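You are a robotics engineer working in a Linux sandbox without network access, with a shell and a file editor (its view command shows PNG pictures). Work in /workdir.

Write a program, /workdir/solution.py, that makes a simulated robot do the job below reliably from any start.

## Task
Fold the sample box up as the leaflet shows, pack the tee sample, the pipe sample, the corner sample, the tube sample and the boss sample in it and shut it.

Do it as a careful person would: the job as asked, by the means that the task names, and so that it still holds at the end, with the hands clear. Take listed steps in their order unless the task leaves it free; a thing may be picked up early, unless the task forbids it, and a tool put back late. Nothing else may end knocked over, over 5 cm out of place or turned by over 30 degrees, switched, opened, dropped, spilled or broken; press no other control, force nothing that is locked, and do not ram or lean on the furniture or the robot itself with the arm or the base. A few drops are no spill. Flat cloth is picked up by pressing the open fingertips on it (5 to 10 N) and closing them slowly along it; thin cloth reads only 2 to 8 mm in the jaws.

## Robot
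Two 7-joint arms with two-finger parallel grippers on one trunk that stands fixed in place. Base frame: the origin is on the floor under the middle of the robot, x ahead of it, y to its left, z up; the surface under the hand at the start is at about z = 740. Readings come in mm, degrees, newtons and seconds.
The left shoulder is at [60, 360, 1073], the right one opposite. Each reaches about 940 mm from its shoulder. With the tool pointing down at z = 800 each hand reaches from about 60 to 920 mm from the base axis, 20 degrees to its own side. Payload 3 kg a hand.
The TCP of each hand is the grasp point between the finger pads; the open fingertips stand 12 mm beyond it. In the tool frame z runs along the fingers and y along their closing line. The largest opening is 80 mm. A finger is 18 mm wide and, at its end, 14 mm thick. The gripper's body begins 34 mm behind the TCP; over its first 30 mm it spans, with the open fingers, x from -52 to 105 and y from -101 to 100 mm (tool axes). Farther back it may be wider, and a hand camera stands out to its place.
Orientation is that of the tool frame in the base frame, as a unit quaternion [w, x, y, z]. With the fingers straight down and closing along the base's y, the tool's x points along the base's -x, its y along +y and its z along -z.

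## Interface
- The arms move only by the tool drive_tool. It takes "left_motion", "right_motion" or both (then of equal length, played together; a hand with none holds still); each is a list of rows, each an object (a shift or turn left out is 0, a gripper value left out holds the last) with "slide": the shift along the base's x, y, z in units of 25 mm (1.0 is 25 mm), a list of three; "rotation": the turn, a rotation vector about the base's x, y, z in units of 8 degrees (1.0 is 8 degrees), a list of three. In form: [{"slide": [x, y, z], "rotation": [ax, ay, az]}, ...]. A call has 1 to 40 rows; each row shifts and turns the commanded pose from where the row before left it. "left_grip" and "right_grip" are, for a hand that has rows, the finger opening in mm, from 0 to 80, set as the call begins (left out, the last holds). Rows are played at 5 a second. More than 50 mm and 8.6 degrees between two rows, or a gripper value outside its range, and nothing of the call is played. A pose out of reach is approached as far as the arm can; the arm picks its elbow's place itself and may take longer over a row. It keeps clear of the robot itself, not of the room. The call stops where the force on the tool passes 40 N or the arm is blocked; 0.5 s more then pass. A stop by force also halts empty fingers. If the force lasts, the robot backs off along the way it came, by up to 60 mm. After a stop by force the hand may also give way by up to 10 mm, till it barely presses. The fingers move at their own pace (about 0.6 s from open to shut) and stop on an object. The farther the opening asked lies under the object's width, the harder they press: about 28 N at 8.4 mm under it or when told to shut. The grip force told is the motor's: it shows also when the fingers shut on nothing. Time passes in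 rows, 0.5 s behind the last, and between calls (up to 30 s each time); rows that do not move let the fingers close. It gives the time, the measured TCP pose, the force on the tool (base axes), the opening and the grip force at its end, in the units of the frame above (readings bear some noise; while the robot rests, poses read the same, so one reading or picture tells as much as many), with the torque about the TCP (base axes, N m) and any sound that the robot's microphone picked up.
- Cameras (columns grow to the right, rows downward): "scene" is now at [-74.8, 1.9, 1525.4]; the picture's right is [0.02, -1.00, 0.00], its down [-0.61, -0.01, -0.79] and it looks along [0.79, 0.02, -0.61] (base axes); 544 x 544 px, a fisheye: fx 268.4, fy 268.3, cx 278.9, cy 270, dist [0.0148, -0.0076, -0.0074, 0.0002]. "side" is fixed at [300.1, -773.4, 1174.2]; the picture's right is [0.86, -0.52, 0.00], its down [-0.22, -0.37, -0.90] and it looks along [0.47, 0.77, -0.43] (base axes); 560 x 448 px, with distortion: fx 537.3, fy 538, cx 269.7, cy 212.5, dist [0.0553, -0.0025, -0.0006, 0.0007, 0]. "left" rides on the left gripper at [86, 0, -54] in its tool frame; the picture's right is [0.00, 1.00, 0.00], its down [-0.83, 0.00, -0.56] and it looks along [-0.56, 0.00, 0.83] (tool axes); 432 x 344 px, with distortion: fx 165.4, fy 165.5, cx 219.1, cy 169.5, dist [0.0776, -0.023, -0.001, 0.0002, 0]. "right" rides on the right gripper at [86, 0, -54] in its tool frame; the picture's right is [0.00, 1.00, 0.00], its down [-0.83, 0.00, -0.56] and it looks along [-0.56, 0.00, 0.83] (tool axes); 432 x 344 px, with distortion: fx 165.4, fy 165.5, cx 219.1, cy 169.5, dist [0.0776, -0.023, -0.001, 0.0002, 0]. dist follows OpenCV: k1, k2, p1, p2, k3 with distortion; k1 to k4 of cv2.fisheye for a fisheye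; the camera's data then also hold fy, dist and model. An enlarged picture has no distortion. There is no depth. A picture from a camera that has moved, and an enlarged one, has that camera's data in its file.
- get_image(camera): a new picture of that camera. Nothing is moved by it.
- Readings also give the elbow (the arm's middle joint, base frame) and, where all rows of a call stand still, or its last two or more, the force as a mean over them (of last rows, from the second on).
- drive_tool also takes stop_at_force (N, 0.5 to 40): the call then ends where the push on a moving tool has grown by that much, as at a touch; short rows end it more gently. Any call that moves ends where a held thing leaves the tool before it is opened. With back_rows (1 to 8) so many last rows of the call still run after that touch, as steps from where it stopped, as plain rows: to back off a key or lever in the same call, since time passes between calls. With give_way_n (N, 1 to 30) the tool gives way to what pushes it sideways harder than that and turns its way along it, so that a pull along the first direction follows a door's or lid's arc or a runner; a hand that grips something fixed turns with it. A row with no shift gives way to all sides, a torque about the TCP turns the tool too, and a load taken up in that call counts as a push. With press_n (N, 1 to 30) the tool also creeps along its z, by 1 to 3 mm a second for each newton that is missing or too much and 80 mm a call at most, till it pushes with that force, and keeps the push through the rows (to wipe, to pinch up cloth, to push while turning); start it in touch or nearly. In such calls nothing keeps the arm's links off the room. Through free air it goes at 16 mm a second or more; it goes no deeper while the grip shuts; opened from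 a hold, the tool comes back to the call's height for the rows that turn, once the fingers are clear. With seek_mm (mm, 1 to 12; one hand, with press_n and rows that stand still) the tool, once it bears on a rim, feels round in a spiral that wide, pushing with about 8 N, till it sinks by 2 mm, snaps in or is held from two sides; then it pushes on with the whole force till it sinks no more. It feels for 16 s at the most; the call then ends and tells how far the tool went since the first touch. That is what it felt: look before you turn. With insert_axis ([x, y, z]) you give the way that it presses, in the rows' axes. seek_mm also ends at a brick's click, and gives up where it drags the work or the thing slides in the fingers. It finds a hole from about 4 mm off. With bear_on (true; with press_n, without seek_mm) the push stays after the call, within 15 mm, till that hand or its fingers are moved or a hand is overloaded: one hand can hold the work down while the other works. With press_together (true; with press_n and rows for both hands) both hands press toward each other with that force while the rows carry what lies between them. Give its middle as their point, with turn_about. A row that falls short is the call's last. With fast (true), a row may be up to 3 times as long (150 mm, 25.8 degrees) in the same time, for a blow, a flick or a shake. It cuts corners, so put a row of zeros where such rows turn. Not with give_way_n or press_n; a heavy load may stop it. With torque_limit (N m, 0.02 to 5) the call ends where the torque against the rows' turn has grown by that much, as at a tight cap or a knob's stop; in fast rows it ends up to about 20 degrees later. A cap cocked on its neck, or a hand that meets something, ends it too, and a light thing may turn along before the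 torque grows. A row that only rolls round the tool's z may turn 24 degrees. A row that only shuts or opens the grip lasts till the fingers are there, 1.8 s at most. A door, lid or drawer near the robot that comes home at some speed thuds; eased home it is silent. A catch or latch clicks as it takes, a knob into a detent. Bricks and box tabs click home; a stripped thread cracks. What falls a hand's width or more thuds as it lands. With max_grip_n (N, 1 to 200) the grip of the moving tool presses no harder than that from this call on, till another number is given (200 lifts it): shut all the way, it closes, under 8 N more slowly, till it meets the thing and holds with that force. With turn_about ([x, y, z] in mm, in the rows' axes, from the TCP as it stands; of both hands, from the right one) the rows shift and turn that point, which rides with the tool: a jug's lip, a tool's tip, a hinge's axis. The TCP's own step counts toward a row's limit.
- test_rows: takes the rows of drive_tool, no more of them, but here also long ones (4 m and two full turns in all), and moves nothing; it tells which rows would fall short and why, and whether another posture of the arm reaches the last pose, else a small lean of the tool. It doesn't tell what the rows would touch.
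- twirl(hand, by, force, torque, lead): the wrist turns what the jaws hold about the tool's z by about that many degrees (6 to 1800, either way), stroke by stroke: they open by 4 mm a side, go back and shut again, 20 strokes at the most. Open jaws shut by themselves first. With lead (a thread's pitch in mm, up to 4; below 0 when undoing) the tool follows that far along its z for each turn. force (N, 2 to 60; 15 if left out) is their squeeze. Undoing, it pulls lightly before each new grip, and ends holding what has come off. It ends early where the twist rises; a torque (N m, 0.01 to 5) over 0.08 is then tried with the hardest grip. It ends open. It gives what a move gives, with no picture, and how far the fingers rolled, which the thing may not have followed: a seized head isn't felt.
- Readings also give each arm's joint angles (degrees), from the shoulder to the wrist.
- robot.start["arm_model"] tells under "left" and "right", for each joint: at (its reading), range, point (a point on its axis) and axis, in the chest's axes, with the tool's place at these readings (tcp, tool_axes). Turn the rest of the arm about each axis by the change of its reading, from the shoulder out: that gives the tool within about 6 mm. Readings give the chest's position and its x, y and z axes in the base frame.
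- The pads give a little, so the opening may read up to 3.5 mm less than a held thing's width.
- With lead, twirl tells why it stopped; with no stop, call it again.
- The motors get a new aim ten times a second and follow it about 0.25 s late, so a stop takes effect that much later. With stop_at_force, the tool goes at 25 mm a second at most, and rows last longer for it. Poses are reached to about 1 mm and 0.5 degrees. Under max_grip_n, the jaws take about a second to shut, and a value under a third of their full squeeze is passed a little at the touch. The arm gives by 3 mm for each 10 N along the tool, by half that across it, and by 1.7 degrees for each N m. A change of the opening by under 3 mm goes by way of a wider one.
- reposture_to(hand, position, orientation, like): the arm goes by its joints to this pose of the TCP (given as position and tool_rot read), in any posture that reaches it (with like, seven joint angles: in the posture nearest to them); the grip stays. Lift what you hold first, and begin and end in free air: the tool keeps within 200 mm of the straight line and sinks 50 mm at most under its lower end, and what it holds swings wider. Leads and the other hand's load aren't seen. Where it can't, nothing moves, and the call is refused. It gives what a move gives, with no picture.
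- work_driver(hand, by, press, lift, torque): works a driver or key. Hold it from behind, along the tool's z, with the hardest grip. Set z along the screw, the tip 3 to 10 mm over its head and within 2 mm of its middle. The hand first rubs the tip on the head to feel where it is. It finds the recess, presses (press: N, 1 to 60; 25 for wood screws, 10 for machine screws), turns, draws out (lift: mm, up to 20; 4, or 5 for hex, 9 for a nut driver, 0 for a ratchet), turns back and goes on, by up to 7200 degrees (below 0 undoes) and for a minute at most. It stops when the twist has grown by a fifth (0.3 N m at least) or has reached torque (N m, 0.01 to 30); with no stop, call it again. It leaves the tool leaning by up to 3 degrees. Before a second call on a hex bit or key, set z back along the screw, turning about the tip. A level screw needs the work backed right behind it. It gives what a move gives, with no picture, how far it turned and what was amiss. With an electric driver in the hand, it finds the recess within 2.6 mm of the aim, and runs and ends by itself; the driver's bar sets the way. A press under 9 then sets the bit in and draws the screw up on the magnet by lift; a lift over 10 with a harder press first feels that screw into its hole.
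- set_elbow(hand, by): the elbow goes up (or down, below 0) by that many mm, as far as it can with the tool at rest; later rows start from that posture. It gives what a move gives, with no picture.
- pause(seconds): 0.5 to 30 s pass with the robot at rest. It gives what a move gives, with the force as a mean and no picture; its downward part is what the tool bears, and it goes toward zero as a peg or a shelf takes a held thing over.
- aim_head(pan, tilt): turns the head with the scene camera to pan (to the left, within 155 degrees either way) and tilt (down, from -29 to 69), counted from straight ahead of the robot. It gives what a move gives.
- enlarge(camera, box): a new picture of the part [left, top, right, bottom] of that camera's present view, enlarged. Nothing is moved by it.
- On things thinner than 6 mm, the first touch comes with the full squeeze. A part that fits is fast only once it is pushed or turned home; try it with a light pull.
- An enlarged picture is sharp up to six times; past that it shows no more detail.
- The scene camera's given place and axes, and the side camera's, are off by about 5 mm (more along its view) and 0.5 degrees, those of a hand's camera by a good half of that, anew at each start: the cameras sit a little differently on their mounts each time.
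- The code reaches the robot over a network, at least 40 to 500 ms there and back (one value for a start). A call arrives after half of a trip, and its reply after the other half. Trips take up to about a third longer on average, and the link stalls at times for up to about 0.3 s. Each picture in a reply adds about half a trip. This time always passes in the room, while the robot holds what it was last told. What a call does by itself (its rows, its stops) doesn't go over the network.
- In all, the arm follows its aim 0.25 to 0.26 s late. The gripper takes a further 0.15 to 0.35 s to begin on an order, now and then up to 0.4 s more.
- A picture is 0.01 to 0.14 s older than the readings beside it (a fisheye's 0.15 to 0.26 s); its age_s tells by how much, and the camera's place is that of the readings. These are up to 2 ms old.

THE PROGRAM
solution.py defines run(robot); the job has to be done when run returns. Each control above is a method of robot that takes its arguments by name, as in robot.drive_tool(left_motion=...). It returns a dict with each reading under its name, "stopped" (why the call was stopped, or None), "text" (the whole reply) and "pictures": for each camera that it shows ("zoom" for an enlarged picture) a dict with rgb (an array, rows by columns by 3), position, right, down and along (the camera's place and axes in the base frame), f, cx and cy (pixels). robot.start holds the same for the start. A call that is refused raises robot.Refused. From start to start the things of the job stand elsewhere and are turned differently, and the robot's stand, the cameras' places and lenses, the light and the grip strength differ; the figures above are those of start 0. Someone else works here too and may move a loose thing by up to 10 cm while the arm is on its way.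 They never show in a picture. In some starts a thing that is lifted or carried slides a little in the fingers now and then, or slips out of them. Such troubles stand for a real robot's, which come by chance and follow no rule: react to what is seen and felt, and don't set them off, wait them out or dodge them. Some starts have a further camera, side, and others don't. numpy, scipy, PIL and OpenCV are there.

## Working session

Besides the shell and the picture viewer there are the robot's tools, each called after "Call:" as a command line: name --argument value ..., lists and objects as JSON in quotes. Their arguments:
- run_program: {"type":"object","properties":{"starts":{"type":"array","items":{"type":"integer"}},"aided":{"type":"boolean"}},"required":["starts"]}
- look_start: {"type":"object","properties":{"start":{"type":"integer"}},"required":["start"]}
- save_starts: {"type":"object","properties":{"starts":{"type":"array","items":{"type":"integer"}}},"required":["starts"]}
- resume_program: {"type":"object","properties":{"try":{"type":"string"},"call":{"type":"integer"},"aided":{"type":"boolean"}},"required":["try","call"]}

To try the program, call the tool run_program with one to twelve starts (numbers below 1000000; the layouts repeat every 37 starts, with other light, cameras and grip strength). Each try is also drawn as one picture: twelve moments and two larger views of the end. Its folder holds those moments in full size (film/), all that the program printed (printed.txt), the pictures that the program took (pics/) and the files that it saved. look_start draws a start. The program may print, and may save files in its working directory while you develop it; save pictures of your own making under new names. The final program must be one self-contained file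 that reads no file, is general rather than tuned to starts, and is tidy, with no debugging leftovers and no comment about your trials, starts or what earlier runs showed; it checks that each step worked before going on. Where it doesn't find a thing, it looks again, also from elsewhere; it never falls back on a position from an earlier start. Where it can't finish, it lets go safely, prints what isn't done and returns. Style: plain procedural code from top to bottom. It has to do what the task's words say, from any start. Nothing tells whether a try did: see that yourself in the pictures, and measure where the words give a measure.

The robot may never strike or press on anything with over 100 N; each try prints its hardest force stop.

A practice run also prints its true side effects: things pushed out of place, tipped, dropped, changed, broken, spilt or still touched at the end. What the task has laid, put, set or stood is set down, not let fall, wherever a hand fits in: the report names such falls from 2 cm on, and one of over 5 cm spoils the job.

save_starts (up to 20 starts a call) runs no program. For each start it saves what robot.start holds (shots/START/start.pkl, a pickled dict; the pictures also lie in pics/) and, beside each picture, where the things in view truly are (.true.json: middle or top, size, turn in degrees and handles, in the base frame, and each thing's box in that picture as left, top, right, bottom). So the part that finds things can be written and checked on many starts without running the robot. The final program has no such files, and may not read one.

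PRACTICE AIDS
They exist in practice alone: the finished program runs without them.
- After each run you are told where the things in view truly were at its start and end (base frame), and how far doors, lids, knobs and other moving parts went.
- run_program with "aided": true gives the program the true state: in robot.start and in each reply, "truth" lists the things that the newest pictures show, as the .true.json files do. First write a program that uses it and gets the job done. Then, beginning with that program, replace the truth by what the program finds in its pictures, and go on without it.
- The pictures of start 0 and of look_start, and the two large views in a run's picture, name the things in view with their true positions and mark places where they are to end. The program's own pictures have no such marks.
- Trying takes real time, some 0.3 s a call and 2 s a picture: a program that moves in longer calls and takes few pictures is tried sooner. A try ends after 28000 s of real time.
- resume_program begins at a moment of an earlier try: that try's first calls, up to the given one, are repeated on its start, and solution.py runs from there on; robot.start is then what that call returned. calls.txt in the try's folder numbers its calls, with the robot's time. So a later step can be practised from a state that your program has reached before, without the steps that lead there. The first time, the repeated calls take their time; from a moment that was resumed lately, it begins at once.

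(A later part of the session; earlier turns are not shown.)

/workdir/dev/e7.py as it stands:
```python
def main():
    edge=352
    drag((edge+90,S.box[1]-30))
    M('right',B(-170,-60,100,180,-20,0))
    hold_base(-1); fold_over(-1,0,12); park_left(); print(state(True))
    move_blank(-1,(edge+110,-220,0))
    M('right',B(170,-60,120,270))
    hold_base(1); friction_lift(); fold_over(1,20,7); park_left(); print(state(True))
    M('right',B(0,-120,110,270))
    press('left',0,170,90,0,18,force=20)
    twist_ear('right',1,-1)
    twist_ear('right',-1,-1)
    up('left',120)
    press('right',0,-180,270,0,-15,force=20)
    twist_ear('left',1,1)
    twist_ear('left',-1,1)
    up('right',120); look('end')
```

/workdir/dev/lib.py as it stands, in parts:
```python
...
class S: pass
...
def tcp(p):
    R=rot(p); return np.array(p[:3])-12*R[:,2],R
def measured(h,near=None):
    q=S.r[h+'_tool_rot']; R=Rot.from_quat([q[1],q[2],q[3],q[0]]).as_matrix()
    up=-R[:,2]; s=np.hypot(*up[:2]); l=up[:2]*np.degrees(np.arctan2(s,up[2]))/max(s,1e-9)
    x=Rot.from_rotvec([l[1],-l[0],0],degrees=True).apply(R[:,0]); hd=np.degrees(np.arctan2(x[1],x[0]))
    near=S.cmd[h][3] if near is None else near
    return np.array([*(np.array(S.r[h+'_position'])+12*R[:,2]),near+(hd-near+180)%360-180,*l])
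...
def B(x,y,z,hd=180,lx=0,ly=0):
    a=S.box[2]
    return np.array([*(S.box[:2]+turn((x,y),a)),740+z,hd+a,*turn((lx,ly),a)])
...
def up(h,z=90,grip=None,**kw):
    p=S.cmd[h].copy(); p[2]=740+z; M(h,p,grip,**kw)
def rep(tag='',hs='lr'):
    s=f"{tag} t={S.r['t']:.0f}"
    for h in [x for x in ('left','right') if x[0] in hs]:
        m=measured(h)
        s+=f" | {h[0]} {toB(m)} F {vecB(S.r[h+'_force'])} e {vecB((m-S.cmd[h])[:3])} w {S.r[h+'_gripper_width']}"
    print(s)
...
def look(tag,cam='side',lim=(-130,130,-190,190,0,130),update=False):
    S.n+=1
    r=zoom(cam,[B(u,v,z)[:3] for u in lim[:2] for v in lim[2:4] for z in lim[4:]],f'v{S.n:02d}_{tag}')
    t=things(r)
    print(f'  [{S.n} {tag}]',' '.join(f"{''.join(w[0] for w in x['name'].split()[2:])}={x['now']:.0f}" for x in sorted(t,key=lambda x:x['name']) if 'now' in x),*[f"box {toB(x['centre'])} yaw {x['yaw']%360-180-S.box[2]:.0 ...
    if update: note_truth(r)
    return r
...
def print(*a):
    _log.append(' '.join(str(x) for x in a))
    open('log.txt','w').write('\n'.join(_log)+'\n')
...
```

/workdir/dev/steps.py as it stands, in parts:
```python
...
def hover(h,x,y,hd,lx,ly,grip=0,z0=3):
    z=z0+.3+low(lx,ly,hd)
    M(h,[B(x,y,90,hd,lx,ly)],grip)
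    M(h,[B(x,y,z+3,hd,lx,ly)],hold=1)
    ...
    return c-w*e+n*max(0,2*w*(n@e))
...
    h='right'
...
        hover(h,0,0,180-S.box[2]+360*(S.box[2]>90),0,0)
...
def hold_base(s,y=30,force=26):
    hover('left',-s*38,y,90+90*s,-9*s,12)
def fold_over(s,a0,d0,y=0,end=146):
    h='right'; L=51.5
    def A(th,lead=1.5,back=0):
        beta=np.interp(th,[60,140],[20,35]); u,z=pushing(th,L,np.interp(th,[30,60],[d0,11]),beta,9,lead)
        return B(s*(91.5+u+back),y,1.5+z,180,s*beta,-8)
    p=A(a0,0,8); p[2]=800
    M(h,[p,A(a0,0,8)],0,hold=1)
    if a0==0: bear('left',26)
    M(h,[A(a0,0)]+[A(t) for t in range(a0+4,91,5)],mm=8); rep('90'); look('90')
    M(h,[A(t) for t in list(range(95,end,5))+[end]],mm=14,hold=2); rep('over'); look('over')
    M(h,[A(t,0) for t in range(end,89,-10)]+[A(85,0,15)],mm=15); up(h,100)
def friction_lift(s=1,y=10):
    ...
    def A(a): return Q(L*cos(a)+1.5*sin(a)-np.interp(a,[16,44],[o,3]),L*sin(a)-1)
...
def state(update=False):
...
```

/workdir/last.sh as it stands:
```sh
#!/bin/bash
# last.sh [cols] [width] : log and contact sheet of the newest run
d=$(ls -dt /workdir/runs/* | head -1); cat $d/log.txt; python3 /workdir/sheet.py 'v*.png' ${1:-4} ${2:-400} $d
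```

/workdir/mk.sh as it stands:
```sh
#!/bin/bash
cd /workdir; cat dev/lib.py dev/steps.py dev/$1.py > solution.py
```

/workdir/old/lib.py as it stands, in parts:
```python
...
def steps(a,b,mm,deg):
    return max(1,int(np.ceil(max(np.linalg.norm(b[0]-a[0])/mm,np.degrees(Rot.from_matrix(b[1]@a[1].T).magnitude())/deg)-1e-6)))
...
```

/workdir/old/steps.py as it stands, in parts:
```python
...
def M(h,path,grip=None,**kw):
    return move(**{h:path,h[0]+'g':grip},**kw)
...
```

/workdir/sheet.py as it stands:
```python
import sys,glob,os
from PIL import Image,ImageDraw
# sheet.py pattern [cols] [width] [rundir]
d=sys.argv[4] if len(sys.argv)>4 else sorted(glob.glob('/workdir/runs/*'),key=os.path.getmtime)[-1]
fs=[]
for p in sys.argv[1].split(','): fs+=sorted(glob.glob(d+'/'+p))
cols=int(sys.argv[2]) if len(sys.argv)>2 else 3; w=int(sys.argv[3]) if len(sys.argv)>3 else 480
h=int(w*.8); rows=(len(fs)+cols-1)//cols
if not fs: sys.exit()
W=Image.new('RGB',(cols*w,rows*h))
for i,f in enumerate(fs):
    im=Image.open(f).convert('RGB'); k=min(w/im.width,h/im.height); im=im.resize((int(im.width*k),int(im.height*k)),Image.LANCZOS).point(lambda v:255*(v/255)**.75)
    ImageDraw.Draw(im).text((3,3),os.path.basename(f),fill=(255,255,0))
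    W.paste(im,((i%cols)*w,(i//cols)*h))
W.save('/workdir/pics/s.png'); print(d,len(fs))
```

View /workdir/pics/s.png

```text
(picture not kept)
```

```bash
cd /workdir && python3 - <<'E'
s=open('dev/steps.py').read()
a=s.index('def drag'); b=s.index("def hold_base")
s=s[:a]+'''def drag(goal,force=12):
    h='right'
    for _ in range(5):
        d=np.array(goal)-S.box[:2]
        if abs(d[0])<8: return
        hover(h,0,0,180-S.box[2]+360*(S.box[2]>90),0,0)
        M(h,S.cmd[h],hold=5,press_n=force,soft=True)
        p=S.cmd[h].copy(); p[:2]+=d
        M(h,p,mm=4,press_n=force,soft=True); rep('drag','r'); up(h,60,hold=1); S.cmd[h]=measured(h); print(state(True))
'''+s[b:]
open('dev/steps.py','w').write(s)
E
./mk.sh e7
```

```text
(no output)
```

Call:
run_program --starts '[10]' --aided true

```text
start 10: the program ran to its end; ended at 30 s after 14 calls; force stops 0; side effects: none; picture: runs/025_start10/film.png
truly, at the start (base frame, mm): sample box middle [580.0, -180.0, 741.0], turned -178.0 degrees; tee sample middle [473.0, 99.0, 755.0], turned 21.0 degrees; sample box inside top [580.0, -182.0, 743.0], turned -178.0 degrees; pipe sample middle [426.0, 270.0, 755.0], turned 73.0 degrees; corner sample middle [703.0, 52.0, 755.0], turned 73.0 degrees; tube sample middle [616.0, 116.0, 755.0], turned -82.0 degrees; boss sample middle [539.0, 154.0, 754.0], turned 12.0 degrees; sample box right side middle [463.0, -185.0, 741.0], turned to 0.0 degrees (shut 90.0, open 0.0); sample box right back ear middle [468.0, -292.0, 741.0], turned to 0.0 degrees (shut 90.0, open 0.0); sample box right front ear middle [458.0, -78.0, 741.0], turned to -0.0 degrees (shut 90.0, open 0.0); sample box back wall middle [584.0, -288.0, 741.0], turned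 to -0.0 degrees (shut 90.0, open 0.0); sample box front wall middle [575.0, -73.0, 741.0], turned to -0.0 degrees (shut 90.0, open 0.0); sample box wall top middle [574.0, -44.0, 741.0], turned to -0.0 degrees (shut 90.0, open 0.0); sample box inner wall middle [573.0, -16.0, 741.0], turned to -0.0 degrees (shut 90.0, open 0.0); sample box left side middle [697.0, -175.0, 741.0], turned to 0.0 degrees (shut 90.0, open 0.0); sample box right lid wing middle [482.0, -397.0, 741.0], turned to 0.0 degrees (shut 90.0, open 0.0)
truly, at the end (base frame, mm): sample box middle [449.0, -207.0, 742.0], turned -170.0 degrees; tee sample middle [473.0, 99.0, 755.0], turned 21.0 degrees; sample box inside top [449.0, -208.0, 743.0], turned -170.0 degrees; pipe sample middle [426.0, 270.0, 755.0], turned 73.0 degrees; corner sample middle [703.0, 52.0, 755.0], turned 73.0 degrees; tube sample middle [616.0, 116.0, 755.0], turned -82.0 degrees; boss sample middle [539.0, 154.0, 754.0], turned 12.0 degrees; sample box right back ear middle [351.0, -331.0, 742.0], turned to 0.1 degrees (shut 90.0, open 0.0); sample box right side middle [333.0, -226.0, 742.0], turned to 0.3 degrees (shut 90.0, open 0.0); sample box right lid wing middle [379.0, -434.0, 742.0], turned to 0.2 degrees (shut 90.0, open 0.0); sample box back wall middle [467.0, -312.0, 741.0], turned to -0.0 degrees (shut 90.0, open 0.0); sample box right front ear middle [316.0, -120.0, 742.0], turned to -0.0 degrees (shut 90.0, open 0.0); sample box lid middle [484.0, -413.0, 741.0], turned to 0.0 degrees (shut 90.0, open 0.0); sample box front wall middle [431.0, -101.0, 741.0], turned to -0.0 degrees (shut 90.0, open 0.0); sample box wall top middle [426.0, -72.0, 741.0], turned to 0.0 degrees (shut 90.0, open 0.0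); sample box inner wall middle [421.0, -44.0, 742.0], turned to -0.0 degrees (shut 90.0, open 0.0)
truly, parts that move: sample box right side turns from 90 (shut) to 0 (open) degrees: 0 at the start, 0 to 0.3 on the way, 0.3 at the end; sample box right back ear turns from 90 (shut) to 0 (open) degrees: 0 at the start, 0 to 0.1 on the way, 0.1 at the end; sample box right front ear turns from 90 (shut) to 0 (open) degrees: -0 at the start, -0 to -0 on the way, -0 at the end; sample box back wall turns from 90 (shut) to 0 (open) degrees: -0 at the start, -0 to -0 on the way, -0 at the end; sample box front wall turns from 90 (shut) to 0 (open) degrees: -0 at the start, -0 to -0 on the way, -0 at the end; sample box wall top turns from 90 (shut) to 0 (open) degrees: -0 at the start, -0 to -0 on the way, 0 at the end; sample box inner wall turns from 90 (shut) to 0 (open) degrees: -0 at the start, -0 to -0 on the way, -0 at the end; sample box left side turns from 90 (shut) to 0 (open) degrees: 0 at the start, 0 to 0.1 on the way, 0.1 at the end
```

```bash
cd /workdir && ./last.sh
```

```text
drag t=15 | r [-134.9  -24.8    3. ] F [ 5.  -0.3 10.6] e [0. 0. 0.] w 0.1
 box [-119.7  -17.8] 7
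drag t=25 | r [-14.2  -3.6   3.3] F [ 4.9  2.1 11.6] e [0. 0. 0.] w 0.1
 box [-12.6  -3.1] 1
  text: right hand out of reach, approached as far as the arm can: row 6 (row 6: the arm would meet the robot's body; short by 8.0 mm and 1.0 degrees)
ABORT reach
  [1 abort] bw=-0 fw=-0 iw=-0 l=0 rbe=0 rfe=-0 rlw=0 rs=0 wt=0 box [0. 0. 2.] yaw 0 tilt 0
/workdir/runs/025_start10 1
```

View /workdir/pics/s.png

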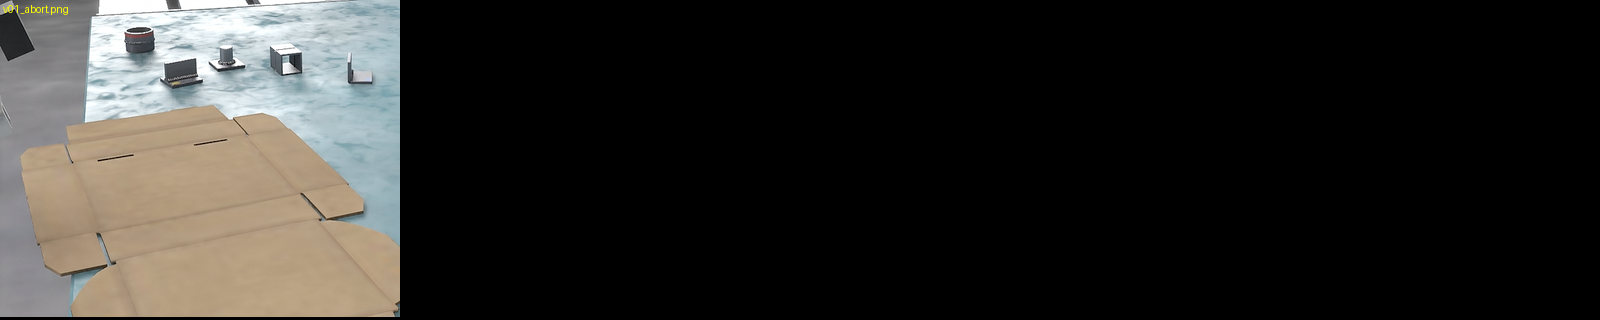

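```bash
cd /workdir && cat >> dev/lib.py <<'E'
def test(h,path):
    cur=S.cmd[h]; rows=[]
    for p in path:
        k=int(np.ceil(abs(p[3]-cur[3])/90+1e-6)); q=[tcp(cur+(p-cur)*j/k) for j in range(k+1)]; cur=p
        rows+=[{'slide':((b[0]-a[0])/25).tolist(),'rotation':(Rot.from_matrix(b[1]@a[1].T).as_rotvec(degrees=True)/8).tolist()} for a,b in zip(q,q[1:])]
    return S.robot.test_rows(**{h+'_motion':rows})
E
cat > dev/e9.py <<'E'
def main():
    M('left',np.array([450,350,950,120,0,0.])); M('right',np.array([450,-350,950,180,0,0.]))
    r=test('right',[np.array([280,-250,840,180,-20,0.])]); print(list(r),r['text'])
    r=test('right',[np.array([380,-250,840,180,-20,0.])]); print(r['text'])
    for h,hds,ly in (('right',(180,270,360),-8),('left',(0,90,180),8)):
      if h=='left': M('right',np.array([600,-550,950,180,0,0.]))
      for hd in hds:
        for y in (-120,-260):
            s=f'{h} hd {hd} y {y}:'
            for x in (280,310,340):
                s+=f' x{x} '
                for lx in (0,-10,-20,-30):
                    t=test(h,[np.array([430,y,830,hd,lx,ly]),np.array([x,y,790,hd,lx,ly]),np.array([x,y,728,hd,lx,ly])])['text']
                    s+='B' if 'body' in t else 'A' if 'other arm' in t else 'r' if 'short' in t else '.'
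            print(s)
E
./mk.sh e9
```

```text
(no output)
```

Call:
run_program --starts '[10]' --aided true

```text
start 10: the program ran to its end; ended at 44 s after 149 calls; force stops 0; side effects: none; picture: runs/026_start10/film.png
truly, at the start (base frame, mm): sample box middle [580.0, -180.0, 741.0], turned -178.0 degrees; tee sample middle [473.0, 99.0, 755.0], turned 21.0 degrees; sample box inside top [580.0, -182.0, 743.0], turned -178.0 degrees; pipe sample middle [426.0, 270.0, 755.0], turned 73.0 degrees; corner sample middle [703.0, 52.0, 755.0], turned 73.0 degrees; tube sample middle [616.0, 116.0, 755.0], turned -82.0 degrees; boss sample middle [539.0, 154.0, 754.0], turned 12.0 degrees; sample box right side middle [463.0, -185.0, 741.0], turned to 0.0 degrees (shut 90.0, open 0.0); sample box right back ear middle [468.0, -292.0, 741.0], turned to 0.0 degrees (shut 90.0, open 0.0); sample box right front ear middle [458.0, -78.0, 741.0], turned to -0.0 degrees (shut 90.0, open 0.0); sample box back wall middle [584.0, -288.0, 741.0], turned to -0.0 degrees (shut 90.0, open 0.0); sample box front wall middle [575.0, -73.0, 741.0], turned to -0.0 degrees (shut 90.0, open 0.0); sample box wall top middle [574.0, -44.0, 741.0], turned to -0.0 degrees (shut 90.0, open 0.0); sample box inner wall middle [573.0, -16.0, 741.0], turned to -0.0 degrees (shut 90.0, open 0.0); sample box left side middle [697.0, -175.0, 741.0], turned to 0.0 degrees (shut 90.0, open 0.0); sample box right lid wing middle [482.0, -397.0, 741.0], turned to 0.0 degrees (shut 90.0, open 0.0)
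truly, at the end (base frame, mm): sample box middle [580.0, -180.0, 741.0], turned -178.0 degrees; tee sample middle [473.0, 99.0, 755.0], turned 21.0 degrees; sample box inside top [580.0, -182.0, 743.0], turned -178.0 degrees; pipe sample middle [426.0, 270.0, 755.0], turned 73.0 degrees; corner sample middle [703.0, 52.0, 755.0], turned 73.0 degrees; tube sample middle [616.0, 116.0, 755.0], turned -82.0 degrees; boss sample middle [539.0, 154.0, 754.0], turned 12.0 degrees; sample box lid flap middle [593.0, -487.0, 741.0], turned to 0.0 degrees (shut 90.0, open 0.0); sample box lid middle [589.0, -390.0, 741.0], turned to 0.0 degrees (shut 90.0, open 0.0); sample box left lid wing middle [695.0, -388.0, 741.0], turned to 0.0 degrees (shut 90.0, open 0.0); sample box right lid wing middle [482.0, -397.0, 741.0], turned to 0.0 degrees (shut 90.0, open 0.0); sample box back wall middle [584.0, -288.0, 741.0], turned to -0.0 degrees (shut 90.0, open 0.0); sample box left back ear middle [701.0, -282.0, 741.0], turned to 0.0 degrees (shut 90.0, open 0.0); sample box right back ear middle [468.0, -292.0, 741.0], turned to 0.0 degrees (shut 90.0, open 0.0); sample box inner wall middle [573.0, -16.0, 741.0], turned to -0.0 degrees (shut 90.0, open 0.0); sample box left side middle [697.0, -175.0, 741.0], turned to 0.0 degrees (shut 90.0, open 0.0)
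truly, parts that move: sample box right side turns from 90 (shut) to 0 (open) degrees: 0 at the start, 0 to 0 on the way, 0 at the end; sample box right back ear turns from 90 (shut) to 0 (open) degrees: 0 at the start, 0 to 0 on the way, 0 at the end; sample box right front ear turns from 90 (shut) to 0 (open) degrees: -0 at the start, -0 to -0 on the way, -0 at the end; sample box back wall turns from 90 (shut) to 0 (open) degrees: -0 at the start, -0 to -0 on the way, -0 at the end; sample box front wall turns from 90 (shut) to 0 (open) degrees: -0 at the start, -0 to -0 on the way, -0 at the end; sample box wall top turns from 90 (shut) to 0 (open) degrees: -0 at the start, -0 to -0 on the way, -0 at the end; sample box inner wall turns from 90 (shut) to 0 (open) degrees: -0 at the start, -0 to -0 on the way, -0 at the end; sample box left side turns from 90 (shut) to 0 (open) degrees: 0 at the start, 0 to 0 on the way, 0 at the end
```

```bash
cd /workdir && ./last.sh
```

```text
['stopped', 'text', 'right hand would fall short', 'truth', 'pictures'] right hand would fall short: row 1 (row 1: the arm would meet the robot's body; short by 113.0 mm and 10.0 degrees; another posture of the arm reaches the last pose)
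every row is in reach
right hd 180 y -120: x280 ...B x310 .... x340 ....
right hd 180 y -260: x280 ..BB x310 ...B x340 ....
right hd 270 y -120: x280 ...B x310 .... x340 ....
right hd 270 y -260: x280 r.BB x310 ...B x340 ....
right hd 360 y -120: x280 .... x310 .... x340 ....
right hd 360 y -260: x280 rrBB x310 .rBB x340 ....
left hd 0 y -120: x280 .... x310 .... x340 ....
left hd 0 y -260: x280 .... x310 .... x340 ....
left hd 90 y -120: x280 ...B x310 .... x340 ....
left hd 90 y -260: x280 ...B x310 .... x340 ....
left hd 180 y -120: x280 ...B x310 .... x340 ....
left hd 180 y -260: x280 ...B x310 .... x340 ....
```

```bash
cd /workdir && sed -i 's/beta=np.interp(th,\[60,140\],\[20,35\])/beta=np.interp(th,[70,140],[18,32])/; s/p=A(a0,0,8); p\[2\]=800/p=A(a0,0,8); p[2]=785/' dev/steps.py && sed -i 's/edge+90,S.box/edge+113,S.box/; s/B(-170,-60,100,180,-20,0)/B(-130,-60,70,180,-12,0)/' dev/e7.py && ./mk.sh e7
```

```text
(no output)
```

Call:
run_program --starts '[10]' --aided true

```text
start 10: the program ran to its end; ended at 67 s after 29 calls; force stops 1, the hardest at 40 N; side effects: none; picture: runs/027_start10/film.png
truly, at the start (base frame, mm): sample box middle [580.0, -180.0, 741.0], turned -178.0 degrees; tee sample middle [473.0, 99.0, 755.0], turned 21.0 degrees; sample box inside top [580.0, -182.0, 743.0], turned -178.0 degrees; pipe sample middle [426.0, 270.0, 755.0], turned 73.0 degrees; corner sample middle [703.0, 52.0, 755.0], turned 73.0 degrees; tube sample middle [616.0, 116.0, 755.0], turned -82.0 degrees; boss sample middle [539.0, 154.0, 754.0], turned 12.0 degrees; sample box right side middle [463.0, -185.0, 741.0], turned to 0.0 degrees (shut 90.0, open 0.0); sample box right back ear middle [468.0, -292.0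, 741.0], turned to 0.0 degrees (shut 90.0, open 0.0); sample box right front ear middle [458.0, -78.0, 741.0], turned to -0.0 degrees (shut 90.0, open 0.0); sample box back wall middle [584.0, -288.0, 741.0], turned to -0.0 degrees (shut 90.0, open 0.0); sample box front wall middle [575.0, -73.0, 741.0], turned to -0.0 degrees (shut 90.0, open 0.0); sample box wall top middle [574.0, -44.0, 741.0], turned to -0.0 degrees (shut 90.0, open 0.0); sample box inner wall middle [573.0, -16.0, 741.0], turned to -0.0 degrees (shut 90.0, open 0.0); sample box left side middle [697.0, -175.0, 741.0], turned to 0.0 degrees (shut 90.0, open 0.0); sample box right lid wing middle [482.0, -397.0, 741.0], turned to 0.0 degrees (shut 90.0, open 0.0)
truly, at the end (base frame, mm): sample box middle [472.0, -208.0, 742.0], turned -172.0 degrees; tee sample middle [473.0, 99.0, 755.0], turned 21.0 degrees; sample box inside top [473.0, -210.0, 743.0], turned -172.0 degrees; pipe sample middle [426.0, 270.0, 755.0], turned 73.0 degrees; corner sample middle [703.0, 52.0, 755.0], turned 73.0 degrees; tube sample middle [616.0, 116.0, 755.0], turned -82.0 degrees; boss sample middle [539.0, 154.0, 754.0], turned 12.0 degrees; sample box right side middle [376.0, -222.0, 766.0], turned to 75.9 degrees (shut 90.0, open 0.0); sample box right back ear middle [390.0, -328.0, 766.0], turned to -2.2 degrees (shut 90.0, open 0.0); sample box right front ear middle [359.0, -116.0, 766.0], turned to -2.3 degrees (shut 90.0, open 0.0); sample box inner wall middle [449.0, -45.0, 742.0], turned to 0.0 degrees (shut 90.0, open 0.0); sample box wall top middle [453.0, -74.0, 742.0], turned to 0.0 degrees (shut 90.0, open 0.0); sample box back wall middle [487.0, -315.0, 741.0], turned to -0.0 degrees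 (shut 90.0, open 0.0); sample box front wall middle [457.0, -102.0, 742.0], turned to 0.1 degrees (shut 90.0, open 0.0); sample box right lid wing middle [397.0, -434.0, 742.0], turned to 0.0 degrees (shut 90.0, open 0.0); sample box left front ear middle [573.0, -85.0, 742.0], turned to 0.0 degrees (shut 90.0, open 0.0)
truly, parts that move: sample box right side turns from 90 (shut) to 0 (open) degrees: 0 at the start, 0 to 142.1 on the way, 75.9 at the end; sample box right back ear turns from 90 (shut) to 0 (open) degrees: 0 at the start, -15.4 to 0.2 on the way, -2.2 at the end; sample box right front ear turns from 90 (shut) to 0 (open) degrees: -0 at the start, -15.5 to -0 on the way, -2.3 at the end; sample box back wall turns from 90 (shut) to 0 (open) degrees: -0 at the start, -0 to 0.1 on the way, -0 at the end; sample box front wall turns from 90 (shut) to 0 (open) degrees: -0 at the start, -0 to 0.1 on the way, 0.1 at the end; sample box wall top turns from 90 (shut) to 0 (open) degrees: -0 at the start, -0 to -0 on the way, 0 at the end; sample box inner wall turns from 90 (shut) to 0 (open) degrees: -0 at the start, -0 to -0 on the way, 0 at the end; sample box left side turns from 90 (shut) to 0 (open) degrees: 0 at the start, 0 to 1 on the way, 1 at the end
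```

```bash
cd /workdir && ./last.sh
```

```text
  stopped: stopped in row 2 (right hand): the force on the tool passed its limit at 40 N (the reading
drag t=14 | r [-111.8  -27.3    3. ] F [ 4.8  0.4 10.1] e [0. 0. 0.] w 0.1
 box [-98.8 -20.6] 5
drag t=23 | r [-11.7  -3.2   3.2] F [ 3.7  0.  12.5] e [0. 0. 0.] w 0.1
 box [-11.4  -2.6] 1
hold t=44 | l [38.6 30.3  4.8] F [-4.4  5.6 18.7] e [0.6 0.3 9.7] w 0.1
90 t=49 | l [40.6 29.4  4.9] F [ 0.6  0.4 15.5] e [ 2.6 -0.6  9.8] w 0.1 | r [-100.7   -0.6   39. ] F [-4.3  1.   0.7] e [-0.2 -0.6  0.3] w 0.1
  [1 90] bw=0 fw=0 iw=0 lfe=0 ls=1 rbe=0 rfe=-0 rs=88 wt=0 box [ 1.8 -1.3  1. ] yaw 0 tilt 0
over t=53 | l [40.7 29.4  4.9] F [ 1.1  1.4 16.5] e [ 2.7 -0.6  9.8] w 0.1 | r [-66.9   0.   22.8] F [-3.9 -1.8  8.2] e [-1.4  0.   3.4] w 0.2
  [2 over] bw=0 fw=0 iw=0 lfe=0 ls=1 rbe=-15 rfe=-16 rs=142 wt=0 box [ 1.8 -1.3  1. ] yaw 0 tilt 0
rbe=-2 rfe=-2 rs=76 box [ 1.  -0.1] 0
  text: right hand out of reach, approached as far as the arm can: row 4 (row 4: the arm would meet the robot's body; short by 5.0 mm and 8.0 degrees)
ABORT reach
  [3 abort] bw=-0 fw=0 iw=0 lfe=0 rbe=-2 rfe=-2 rlw=0 rs=76 wt=0 box [0. 0. 2.] yaw 0 tilt 0
/workdir/runs/027_start10 3
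```

View /workdir/pics/s.png

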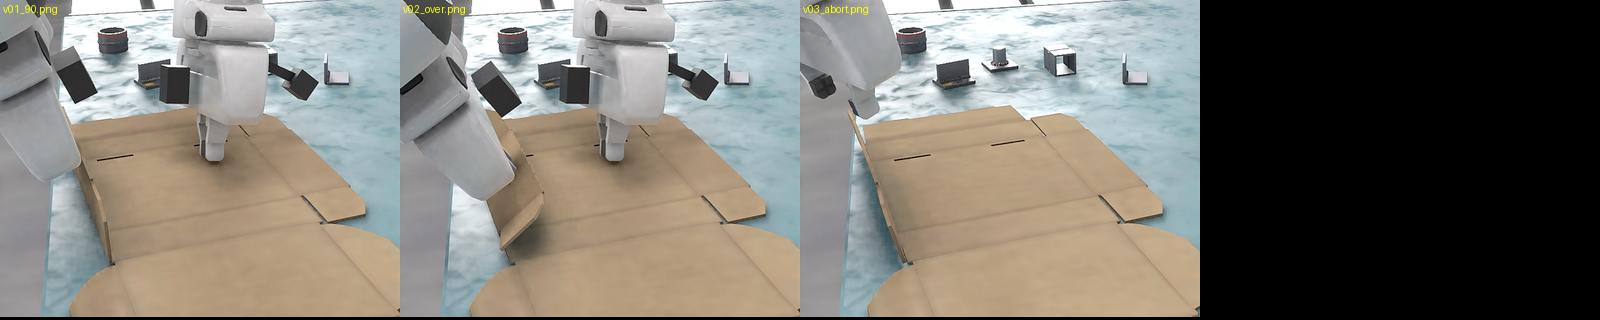

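```bash
cd /workdir && python3 - <<'E'
s=open('dev/steps.py').read()
s=s.replace("mm=14,hold=2); rep('over'); look('over')","mm=14,hold=20); rep('over'); look('over')")
s=s.replace("""+[A(85,0,15)],mm=15); up(h,100)""","""+[A(80,0,10),B(s*110,y,80,180)],mm=15)""")
open('dev/steps.py','w').write(s)
s=open('dev/e7.py').read()
s=s.replace("""    drag((edge+113,S.box[1]-30))
    M('right',B(-130,-60,70,180,-12,0))
""","""    if S.r['t']<1: drag((edge+113,S.box[1]-30))
    M('right',B(-130,-60,70,180,-12,0))
""")
open('dev/e7.py','w').write(s)
E
./mk.sh e7; head -14 runs/027_start10/calls.txt
```

```text
1 3.4 s drive_tool
2 5.5 s drive_tool
3 6.8 s drive_tool
4 13.5 s drive_tool
5 15.5 s drive_tool
6 15.7 s enlarge
7 17.4 s drive_tool
8 19.5 s drive_tool
9 21.5 s drive_tool
10 23.2 s drive_tool
11 25.1 s drive_tool
12 25.4 s enlarge
13 28.0 s drive_tool
14 33.8 s drive_tool
```

Call:
run_program --starts '[10]' --aided true

```text
start 10: the program ran to its end; ended at 61 s after 24 calls; force stops 0; side effects: sample box is still touched; picture: runs/028_start10/film.png
truly, at the start (base frame, mm): sample box middle [580.0, -180.0, 741.0], turned -178.0 degrees; tee sample middle [473.0, 99.0, 755.0], turned 21.0 degrees; sample box inside top [580.0, -182.0, 743.0], turned -178.0 degrees; pipe sample middle [426.0, 270.0, 755.0], turned 73.0 degrees; corner sample middle [703.0, 52.0, 755.0], turned 73.0 degrees; tube sample middle [616.0, 116.0, 755.0], turned -82.0 degrees; boss sample middle [539.0, 154.0, 754.0], turned 12.0 degrees; sample box right side middle [463.0, -185.0, 741.0], turned to 0.0 degrees (shut 90.0, open 0.0); sample box right back ear middle [468.0, -292.0, 741.0], turned to 0.0 degrees (shut 90.0, open 0.0); sample box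 right front ear middle [458.0, -78.0, 741.0], turned to -0.0 degrees (shut 90.0, open 0.0); sample box back wall middle [584.0, -288.0, 741.0], turned to -0.0 degrees (shut 90.0, open 0.0); sample box front wall middle [575.0, -73.0, 741.0], turned to -0.0 degrees (shut 90.0, open 0.0); sample box wall top middle [574.0, -44.0, 741.0], turned to -0.0 degrees (shut 90.0, open 0.0); sample box inner wall middle [573.0, -16.0, 741.0], turned to -0.0 degrees (shut 90.0, open 0.0); sample box left side middle [697.0, -175.0, 741.0], turned to 0.0 degrees (shut 90.0, open 0.0); sample box right lid wing middle [482.0, -397.0, 741.0], turned to 0.0 degrees (shut 90.0, open 0.0)
truly, at the end (base frame, mm): sample box middle [476.0, -208.0, 741.0], turned -172.0 degrees; tee sample middle [473.0, 99.0, 755.0], turned 21.0 degrees; sample box inside top [476.0, -210.0, 743.0], turned -172.0 degrees; pipe sample middle [426.0, 270.0, 755.0], turned 73.0 degrees; corner sample middle [703.0, 52.0, 755.0], turned 73.0 degrees; tube sample middle [616.0, 116.0, 755.0], turned -82.0 degrees; boss sample middle [539.0, 154.0, 754.0], turned 12.0 degrees; sample box right side middle [381.0, -222.0, 767.0], turned to 81.5 degrees (shut 90.0, open 0.0); sample box left side middle [592.0, -192.0, 742.0], turned to 1.2 degrees (shut 90.0, open 0.0); sample box front wall middle [461.0, -102.0, 742.0], turned to 0.1 degrees (shut 90.0, open 0.0); sample box left front ear middle [577.0, -86.0, 742.0], turned to 0.0 degrees (shut 90.0, open 0.0); sample box wall top middle [457.0, -74.0, 742.0], turned to 0.0 degrees (shut 90.0, open 0.0); sample box right front ear middle [366.0, -115.0, 767.0], turned to -0.7 degrees (shut 90.0, open 0.0); sample box right back ear middle [396.0,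 -327.0, 767.0], turned to -0.5 degrees (shut 90.0, open 0.0); sample box inner wall middle [453.0, -45.0, 742.0], turned to -0.0 degrees (shut 90.0, open 0.0); sample box back wall middle [491.0, -315.0, 741.0], turned to 0.0 degrees (shut 90.0, open 0.0)
truly, parts that move: sample box right side turns from 90 (shut) to 0 (open) degrees: 0 at the start, 0 to 140.6 on the way, 81.5 at the end; sample box right back ear turns from 90 (shut) to 0 (open) degrees: 0 at the start, -12.3 to 0.2 on the way, -0.5 at the end; sample box right front ear turns from 90 (shut) to 0 (open) degrees: -0 at the start, -12.4 to -0 on the way, -0.7 at the end; sample box back wall turns from 90 (shut) to 0 (open) degrees: -0 at the start, -0 to -0 on the way, 0 at the end; sample box front wall turns from 90 (shut) to 0 (open) degrees: -0 at the start, -0 to 0.1 on the way, 0.1 at the end; sample box wall top turns from 90 (shut) to 0 (open) degrees: -0 at the start, -0 to -0 on the way, 0 at the end; sample box inner wall turns from 90 (shut) to 0 (open) degrees: -0 at the start, -0 to -0 on the way, -0 at the end; sample box left side turns from 90 (shut) to 0 (open) degrees: 0 at the start, 0 to 1.3 on the way, 1.2 at the end
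```

```bash
cd /workdir && ./last.sh
```

```text
drag t=14 | r [-111.   -27.1    3.2] F [ 4.8  0.4 11.1] e [0. 0. 0.] w 0.0
 box [-98.8 -20.6] 5
drag t=23 | r [-12.   -2.8   3.3] F [ 5.   0.7 10.8] e [0. 0. 0.] w 0.0
 box [-10.3  -1.8] 0
hold t=45 | l [39.  29.9  4.8] F [-2.7  4.6 17.8] e [ 1.  -0.1  9.7] w 0.0
90 t=49 | l [41.2 29.1  4.9] F [-0.1  0.1 15.9] e [ 3.2 -0.9  9.8] w 0.0 | r [-101.    -0.6   39.6] F [-4.1  0.   1.6] e [-0.4 -0.6  1. ] w 0.0
  [1 90] bw=0 fw=0 iw=-0 lfe=0 ls=1 rbe=0 rfe=-0 rs=86 wt=0 box [ 2.9 -1.4  1. ] yaw 1 tilt 0
over t=57 | l [41.4 28.9  4.9] F [ 0.6 -0.6 16.2] e [ 3.4 -1.1  9.8] w 0.0 | r [-66.9   0.4  23. ] F [-3.1 -0.6  6.9] e [-1.3  0.4  3.7] w 0.0
  [2 over] bw=0 fw=0 iw=-0 lfe=0 ls=1 rbe=-12 rfe=-12 rs=141 wt=0 box [ 3.8 -1.5  1. ] yaw 1 tilt 0
  text: right hand out of reach, approached as far as the arm can: row 11 (row 11: the arm would meet the robot's body; short by 12.0 mm and 5.0 degrees)
ABORT reach
  [3 abort] bw=0 fw=0 iw=-0 lfe=0 ls=1 rbe=-0 rfe=-1 rs=82 wt=0 box [ 3.8 -1.5  1. ] yaw 1 tilt 0
/workdir/runs/028_start10 3
```

View /workdir/pics/s.png

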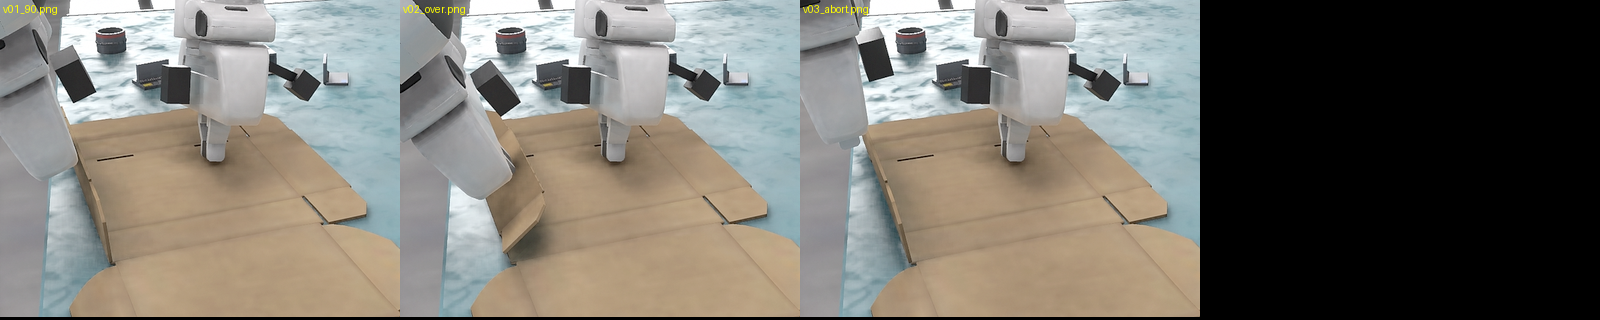

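```bash
cd /workdir && python3 - <<'E'
import pickle,numpy as np
np.set_printoptions(precision=2,suppress=True,linewidth=200)
d=pickle.load(open('shots/10/start.pkl','rb'))
print(d['arm_model']['right'])
print([k for k in d if k not in('pictures','text','arm_model')])
E
tail -8 runs/028_start10/calls.txt; cat > dev/e9.py <<'E'
def J(h): return f"{np.array(S.r[h+'_joint angles'])} elbow {np.array(S.r[h+'_elbow'])}"
def main():
    S.box=np.array([476.,-208,8])
    print(measured('right'),J('right'))
    for p in (B(-110,0,80,180),B(-100,0,80,180,-10,0),B(-100,0,80,220,-10,0),B(-80,0,80,180),B(-110,-50,80,180),B(-110,50,80,180)):
        print(p,test('right',[p])['text'])
    for by in (-60,60,60):
        S.r=S.robot.set_elbow(hand='right',by=by); print(by,J('right'),test('right',[B(-110,0,80,180)])['text'])
    S.robot.aim_head(pan=-40,tilt=60); r=S.robot.get_image(camera='scene'); Image.fromarray(r['pictures']['scene']['rgb']).save('v1.png')
    r=S.robot.get_image(camera='side'); Image.fromarray(r['pictures']['side']['rgb']).save('v2.png')
E
./mk.sh e9
```

```text
{'at': [14.81, -11.07, 6.73, 136.66, 1.58, 54.35, 20.49], 'range': [[-164.0, 164.0], [-99.0, 99.0], [-164.0, 164.0], [6.0, 174.0], [-164.0, 164.0], [-33.0, 179.0], [-209.0, 119.0]], 'point': [[60.0, -360.0, 0.0], [60.0, -360.0, 0.0], [1.3, -375.5, 310.1], [76.6, -345.6, 325.9], [413.1, -217.5, 169.1], [413.1, -217.5, 169.1], [495.5, -186.7, 62.0]], 'axis': [[0.0, 0.0, 1.0], [-0.2555, 0.9668, 0.0], [-0.1857, -0.0491, 0.9814], [-0.3649, 0.9308, -0.0225], [0.7612, 0.2843, -0.5828], [-0.35, 0.9368, 0.0], [-0.0001, -0.0001, -1.0]], 'slides': [False, False, False, False, False, False, False], 'tcp': [495.5, -186.7, -38.0], 'tool_axes': [[-1.0, 0.0001, 0.0001], [0.0001, 1.0, -0.0001], [-0.0001, -0.0001, -1.0]]}
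['stopped', 't', 'left_position', 'left_tool_rot', 'left_force', 'left_wrist_torque', 'left_gripper_width', 'left_finger_force', 'left_joint angles', 'left_elbow', 'right_position', 'right_tool_rot', 'right_force', 'right_wrist_torque', 'right_gripper_width', 'right_finger_force', 'right_joint angles', 'right_elbow', 'chest position', 'chest axes', 'head pan, tilt']
17 42.5 s drive_tool
18 44.6 s drive_tool
19 49.3 s drive_tool
20 49.5 s enlarge
21 57.1 s drive_tool
22 57.4 s enlarge
23 61.0 s drive_tool
24 61.3 s enlarge
```

Call:
resume_program --try "runs/028_start10" --call 23 --aided true

```text
start 10: the program ran to its end; ended at 70 s after 16 calls; force stops 1, the hardest at 40 N; side effects: sample box is still touched; picture: runs/029_start10/film.png
truly, at the start (base frame, mm): sample box middle [580.0, -180.0, 741.0], turned -178.0 degrees; tee sample middle [473.0, 99.0, 755.0], turned 21.0 degrees; sample box inside top [580.0, -182.0, 743.0], turned -178.0 degrees; pipe sample middle [426.0, 270.0, 755.0], turned 73.0 degrees; corner sample middle [703.0, 52.0, 755.0], turned 73.0 degrees; tube sample middle [616.0, 116.0, 755.0], turned -82.0 degrees; boss sample middle [539.0, 154.0, 754.0], turned 12.0 degrees; sample box right side middle [463.0, -185.0, 741.0], turned to 0.0 degrees (shut 90.0, open 0.0); sample box right back ear middle [468.0, -292.0, 741.0], turned to 0.0 degrees (shut 90.0, open 0.0); sample box right front ear middle [458.0, -78.0, 741.0], turned to -0.0 degrees (shut 90.0, open 0.0); sample box back wall middle [584.0, -288.0, 741.0], turned to -0.0 degrees (shut 90.0, open 0.0); sample box front wall middle [575.0, -73.0, 741.0], turned to -0.0 degrees (shut 90.0, open 0.0); sample box wall top middle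 [574.0, -44.0, 741.0], turned to -0.0 degrees (shut 90.0, open 0.0); sample box inner wall middle [573.0, -16.0, 741.0], turned to -0.0 degrees (shut 90.0, open 0.0); sample box left side middle [697.0, -175.0, 741.0], turned to 0.0 degrees (shut 90.0, open 0.0); sample box right lid wing middle [482.0, -397.0, 741.0], turned to 0.0 degrees (shut 90.0, open 0.0)
truly, at the end (base frame, mm): sample box middle [474.0, -209.0, 741.0], turned -171.0 degrees; tee sample middle [473.0, 99.0, 755.0], turned 21.0 degrees; sample box inside top [474.0, -211.0, 743.0], turned -171.0 degrees; pipe sample middle [426.0, 270.0, 755.0], turned 73.0 degrees; corner sample middle [703.0, 52.0, 755.0], turned 73.0 degrees; tube sample middle [616.0, 116.0, 755.0], turned -82.0 degrees; boss sample middle [539.0, 154.0, 754.0], turned 12.0 degrees; sample box right side middle [380.0, -224.0, 767.0], turned to 81.9 degrees (shut 90.0, open 0.0); sample box left side middle [590.0, -192.0, 742.0], turned to 1.3 degrees (shut 90.0, open 0.0); sample box front wall middle [458.0, -103.0, 742.0], turned to 0.1 degrees (shut 90.0, open 0.0); sample box left front ear middle [574.0, -86.0, 742.0], turned to 0.0 degrees (shut 90.0, open 0.0); sample box wall top middle [454.0, -75.0, 742.0], turned to 0.0 degrees (shut 90.0, open 0.0); sample box right front ear middle [364.0, -117.0, 767.0], turned to -0.7 degrees (shut 90.0, open 0.0); sample box right back ear middle [395.0, -329.0, 767.0], turned to -0.7 degrees (shut 90.0, open 0.0); sample box inner wall middle [449.0, -47.0, 742.0], turned to -0.0 degrees (shut 90.0, open 0.0); sample box back wall middle [490.0, -315.0, 741.0], turned to 0.0 degrees (shut 90.0, open 0.0)
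truly, parts that move: sample box right side turns from 90 (shut) to 0 (open) degrees: 0 at the start, 0 to 141.3 on the way, 81.9 at the end; sample box right back ear turns from 90 (shut) to 0 (open) degrees: 0 at the start, -14 to 0.2 on the way, -0.7 at the end; sample box right front ear turns from 90 (shut) to 0 (open) degrees: -0 at the start, -14 to -0 on the way, -0.7 at the end; sample box back wall turns from 90 (shut) to 0 (open) degrees: -0 at the start, -0 to -0 on the way, 0 at the end; sample box front wall turns from 90 (shut) to 0 (open) degrees: -0 at the start, -0 to 0.1 on the way, 0.1 at the end; sample box wall top turns from 90 (shut) to 0 (open) degrees: -0 at the start, -0 to -0 on the way, 0 at the end; sample box inner wall turns from 90 (shut) to 0 (open) degrees: -0 at the start, -0 to -0 on the way, -0 at the end; sample box left side turns from 90 (shut) to 0 (open) degrees: 0 at the start, 0 to 1.4 on the way, 1.3 at the end
```

```bash
cd /workdir && ./last.sh 2 640
```

```text
[ 358.2 -222.4  800.3  187.3   -8.9   -4.8] [-66.5  24.6  69.3 162.6 -93.7  18.   84.4] elbow [ 195.6 -473.1 1345.7]
[ 367.1 -223.3  820.   188.     0.     0. ] every row is in reach
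[ 377.  -221.9  820.   188.    -9.9   -1.4] every row is in reach
[ 377.  -221.9  820.   228.    -9.9   -1.4] every row is in reach
[ 396.8 -219.1  820.   188.     0.     0. ] right hand would fall short: row 1 (row 1: the arm would meet the other arm; short by 15.0 mm and 3.0 degrees; no clear posture reaches the last pose from here; it does with the tool turned by [2.0, -15.0, 0.0] degrees about the base axes)
[ 374.  -272.8  820.   188.     0.     0. ] right hand would fall short: row 1 (row 1: the arm can't take that pose from this posture; short by 34.0 mm and 6.0 degrees; another posture of the arm reaches the last pose)
[ 360.1 -173.8  820.   188.     0.     0. ] right hand would fall short: row 1 (row 1: the arm would meet the other arm; short by 8.0 mm and 1.0 degrees; no clear posture reaches the last pose from here; it does with the tool turned by [12.0, -9.0, 0.0] degrees about the base axes)
-60 [-66.6  24.6  69.3 162.6 -93.9  18.   84.5] elbow [ 195.6 -473.1 1345.7] every row is in reach
60 [-19.    8.9  24.9 162.5 -86.9  -0.3  85.2] elbow [ 187.5 -367.1 1375.7] every row is in reach
60 [ 29.7   7.8 -21.9 164.9 -74.2  -6.7  75.7] elbow [ 179.9 -329.5 1377.8] every row is in reach
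/workdir/runs/029_start10 2
```

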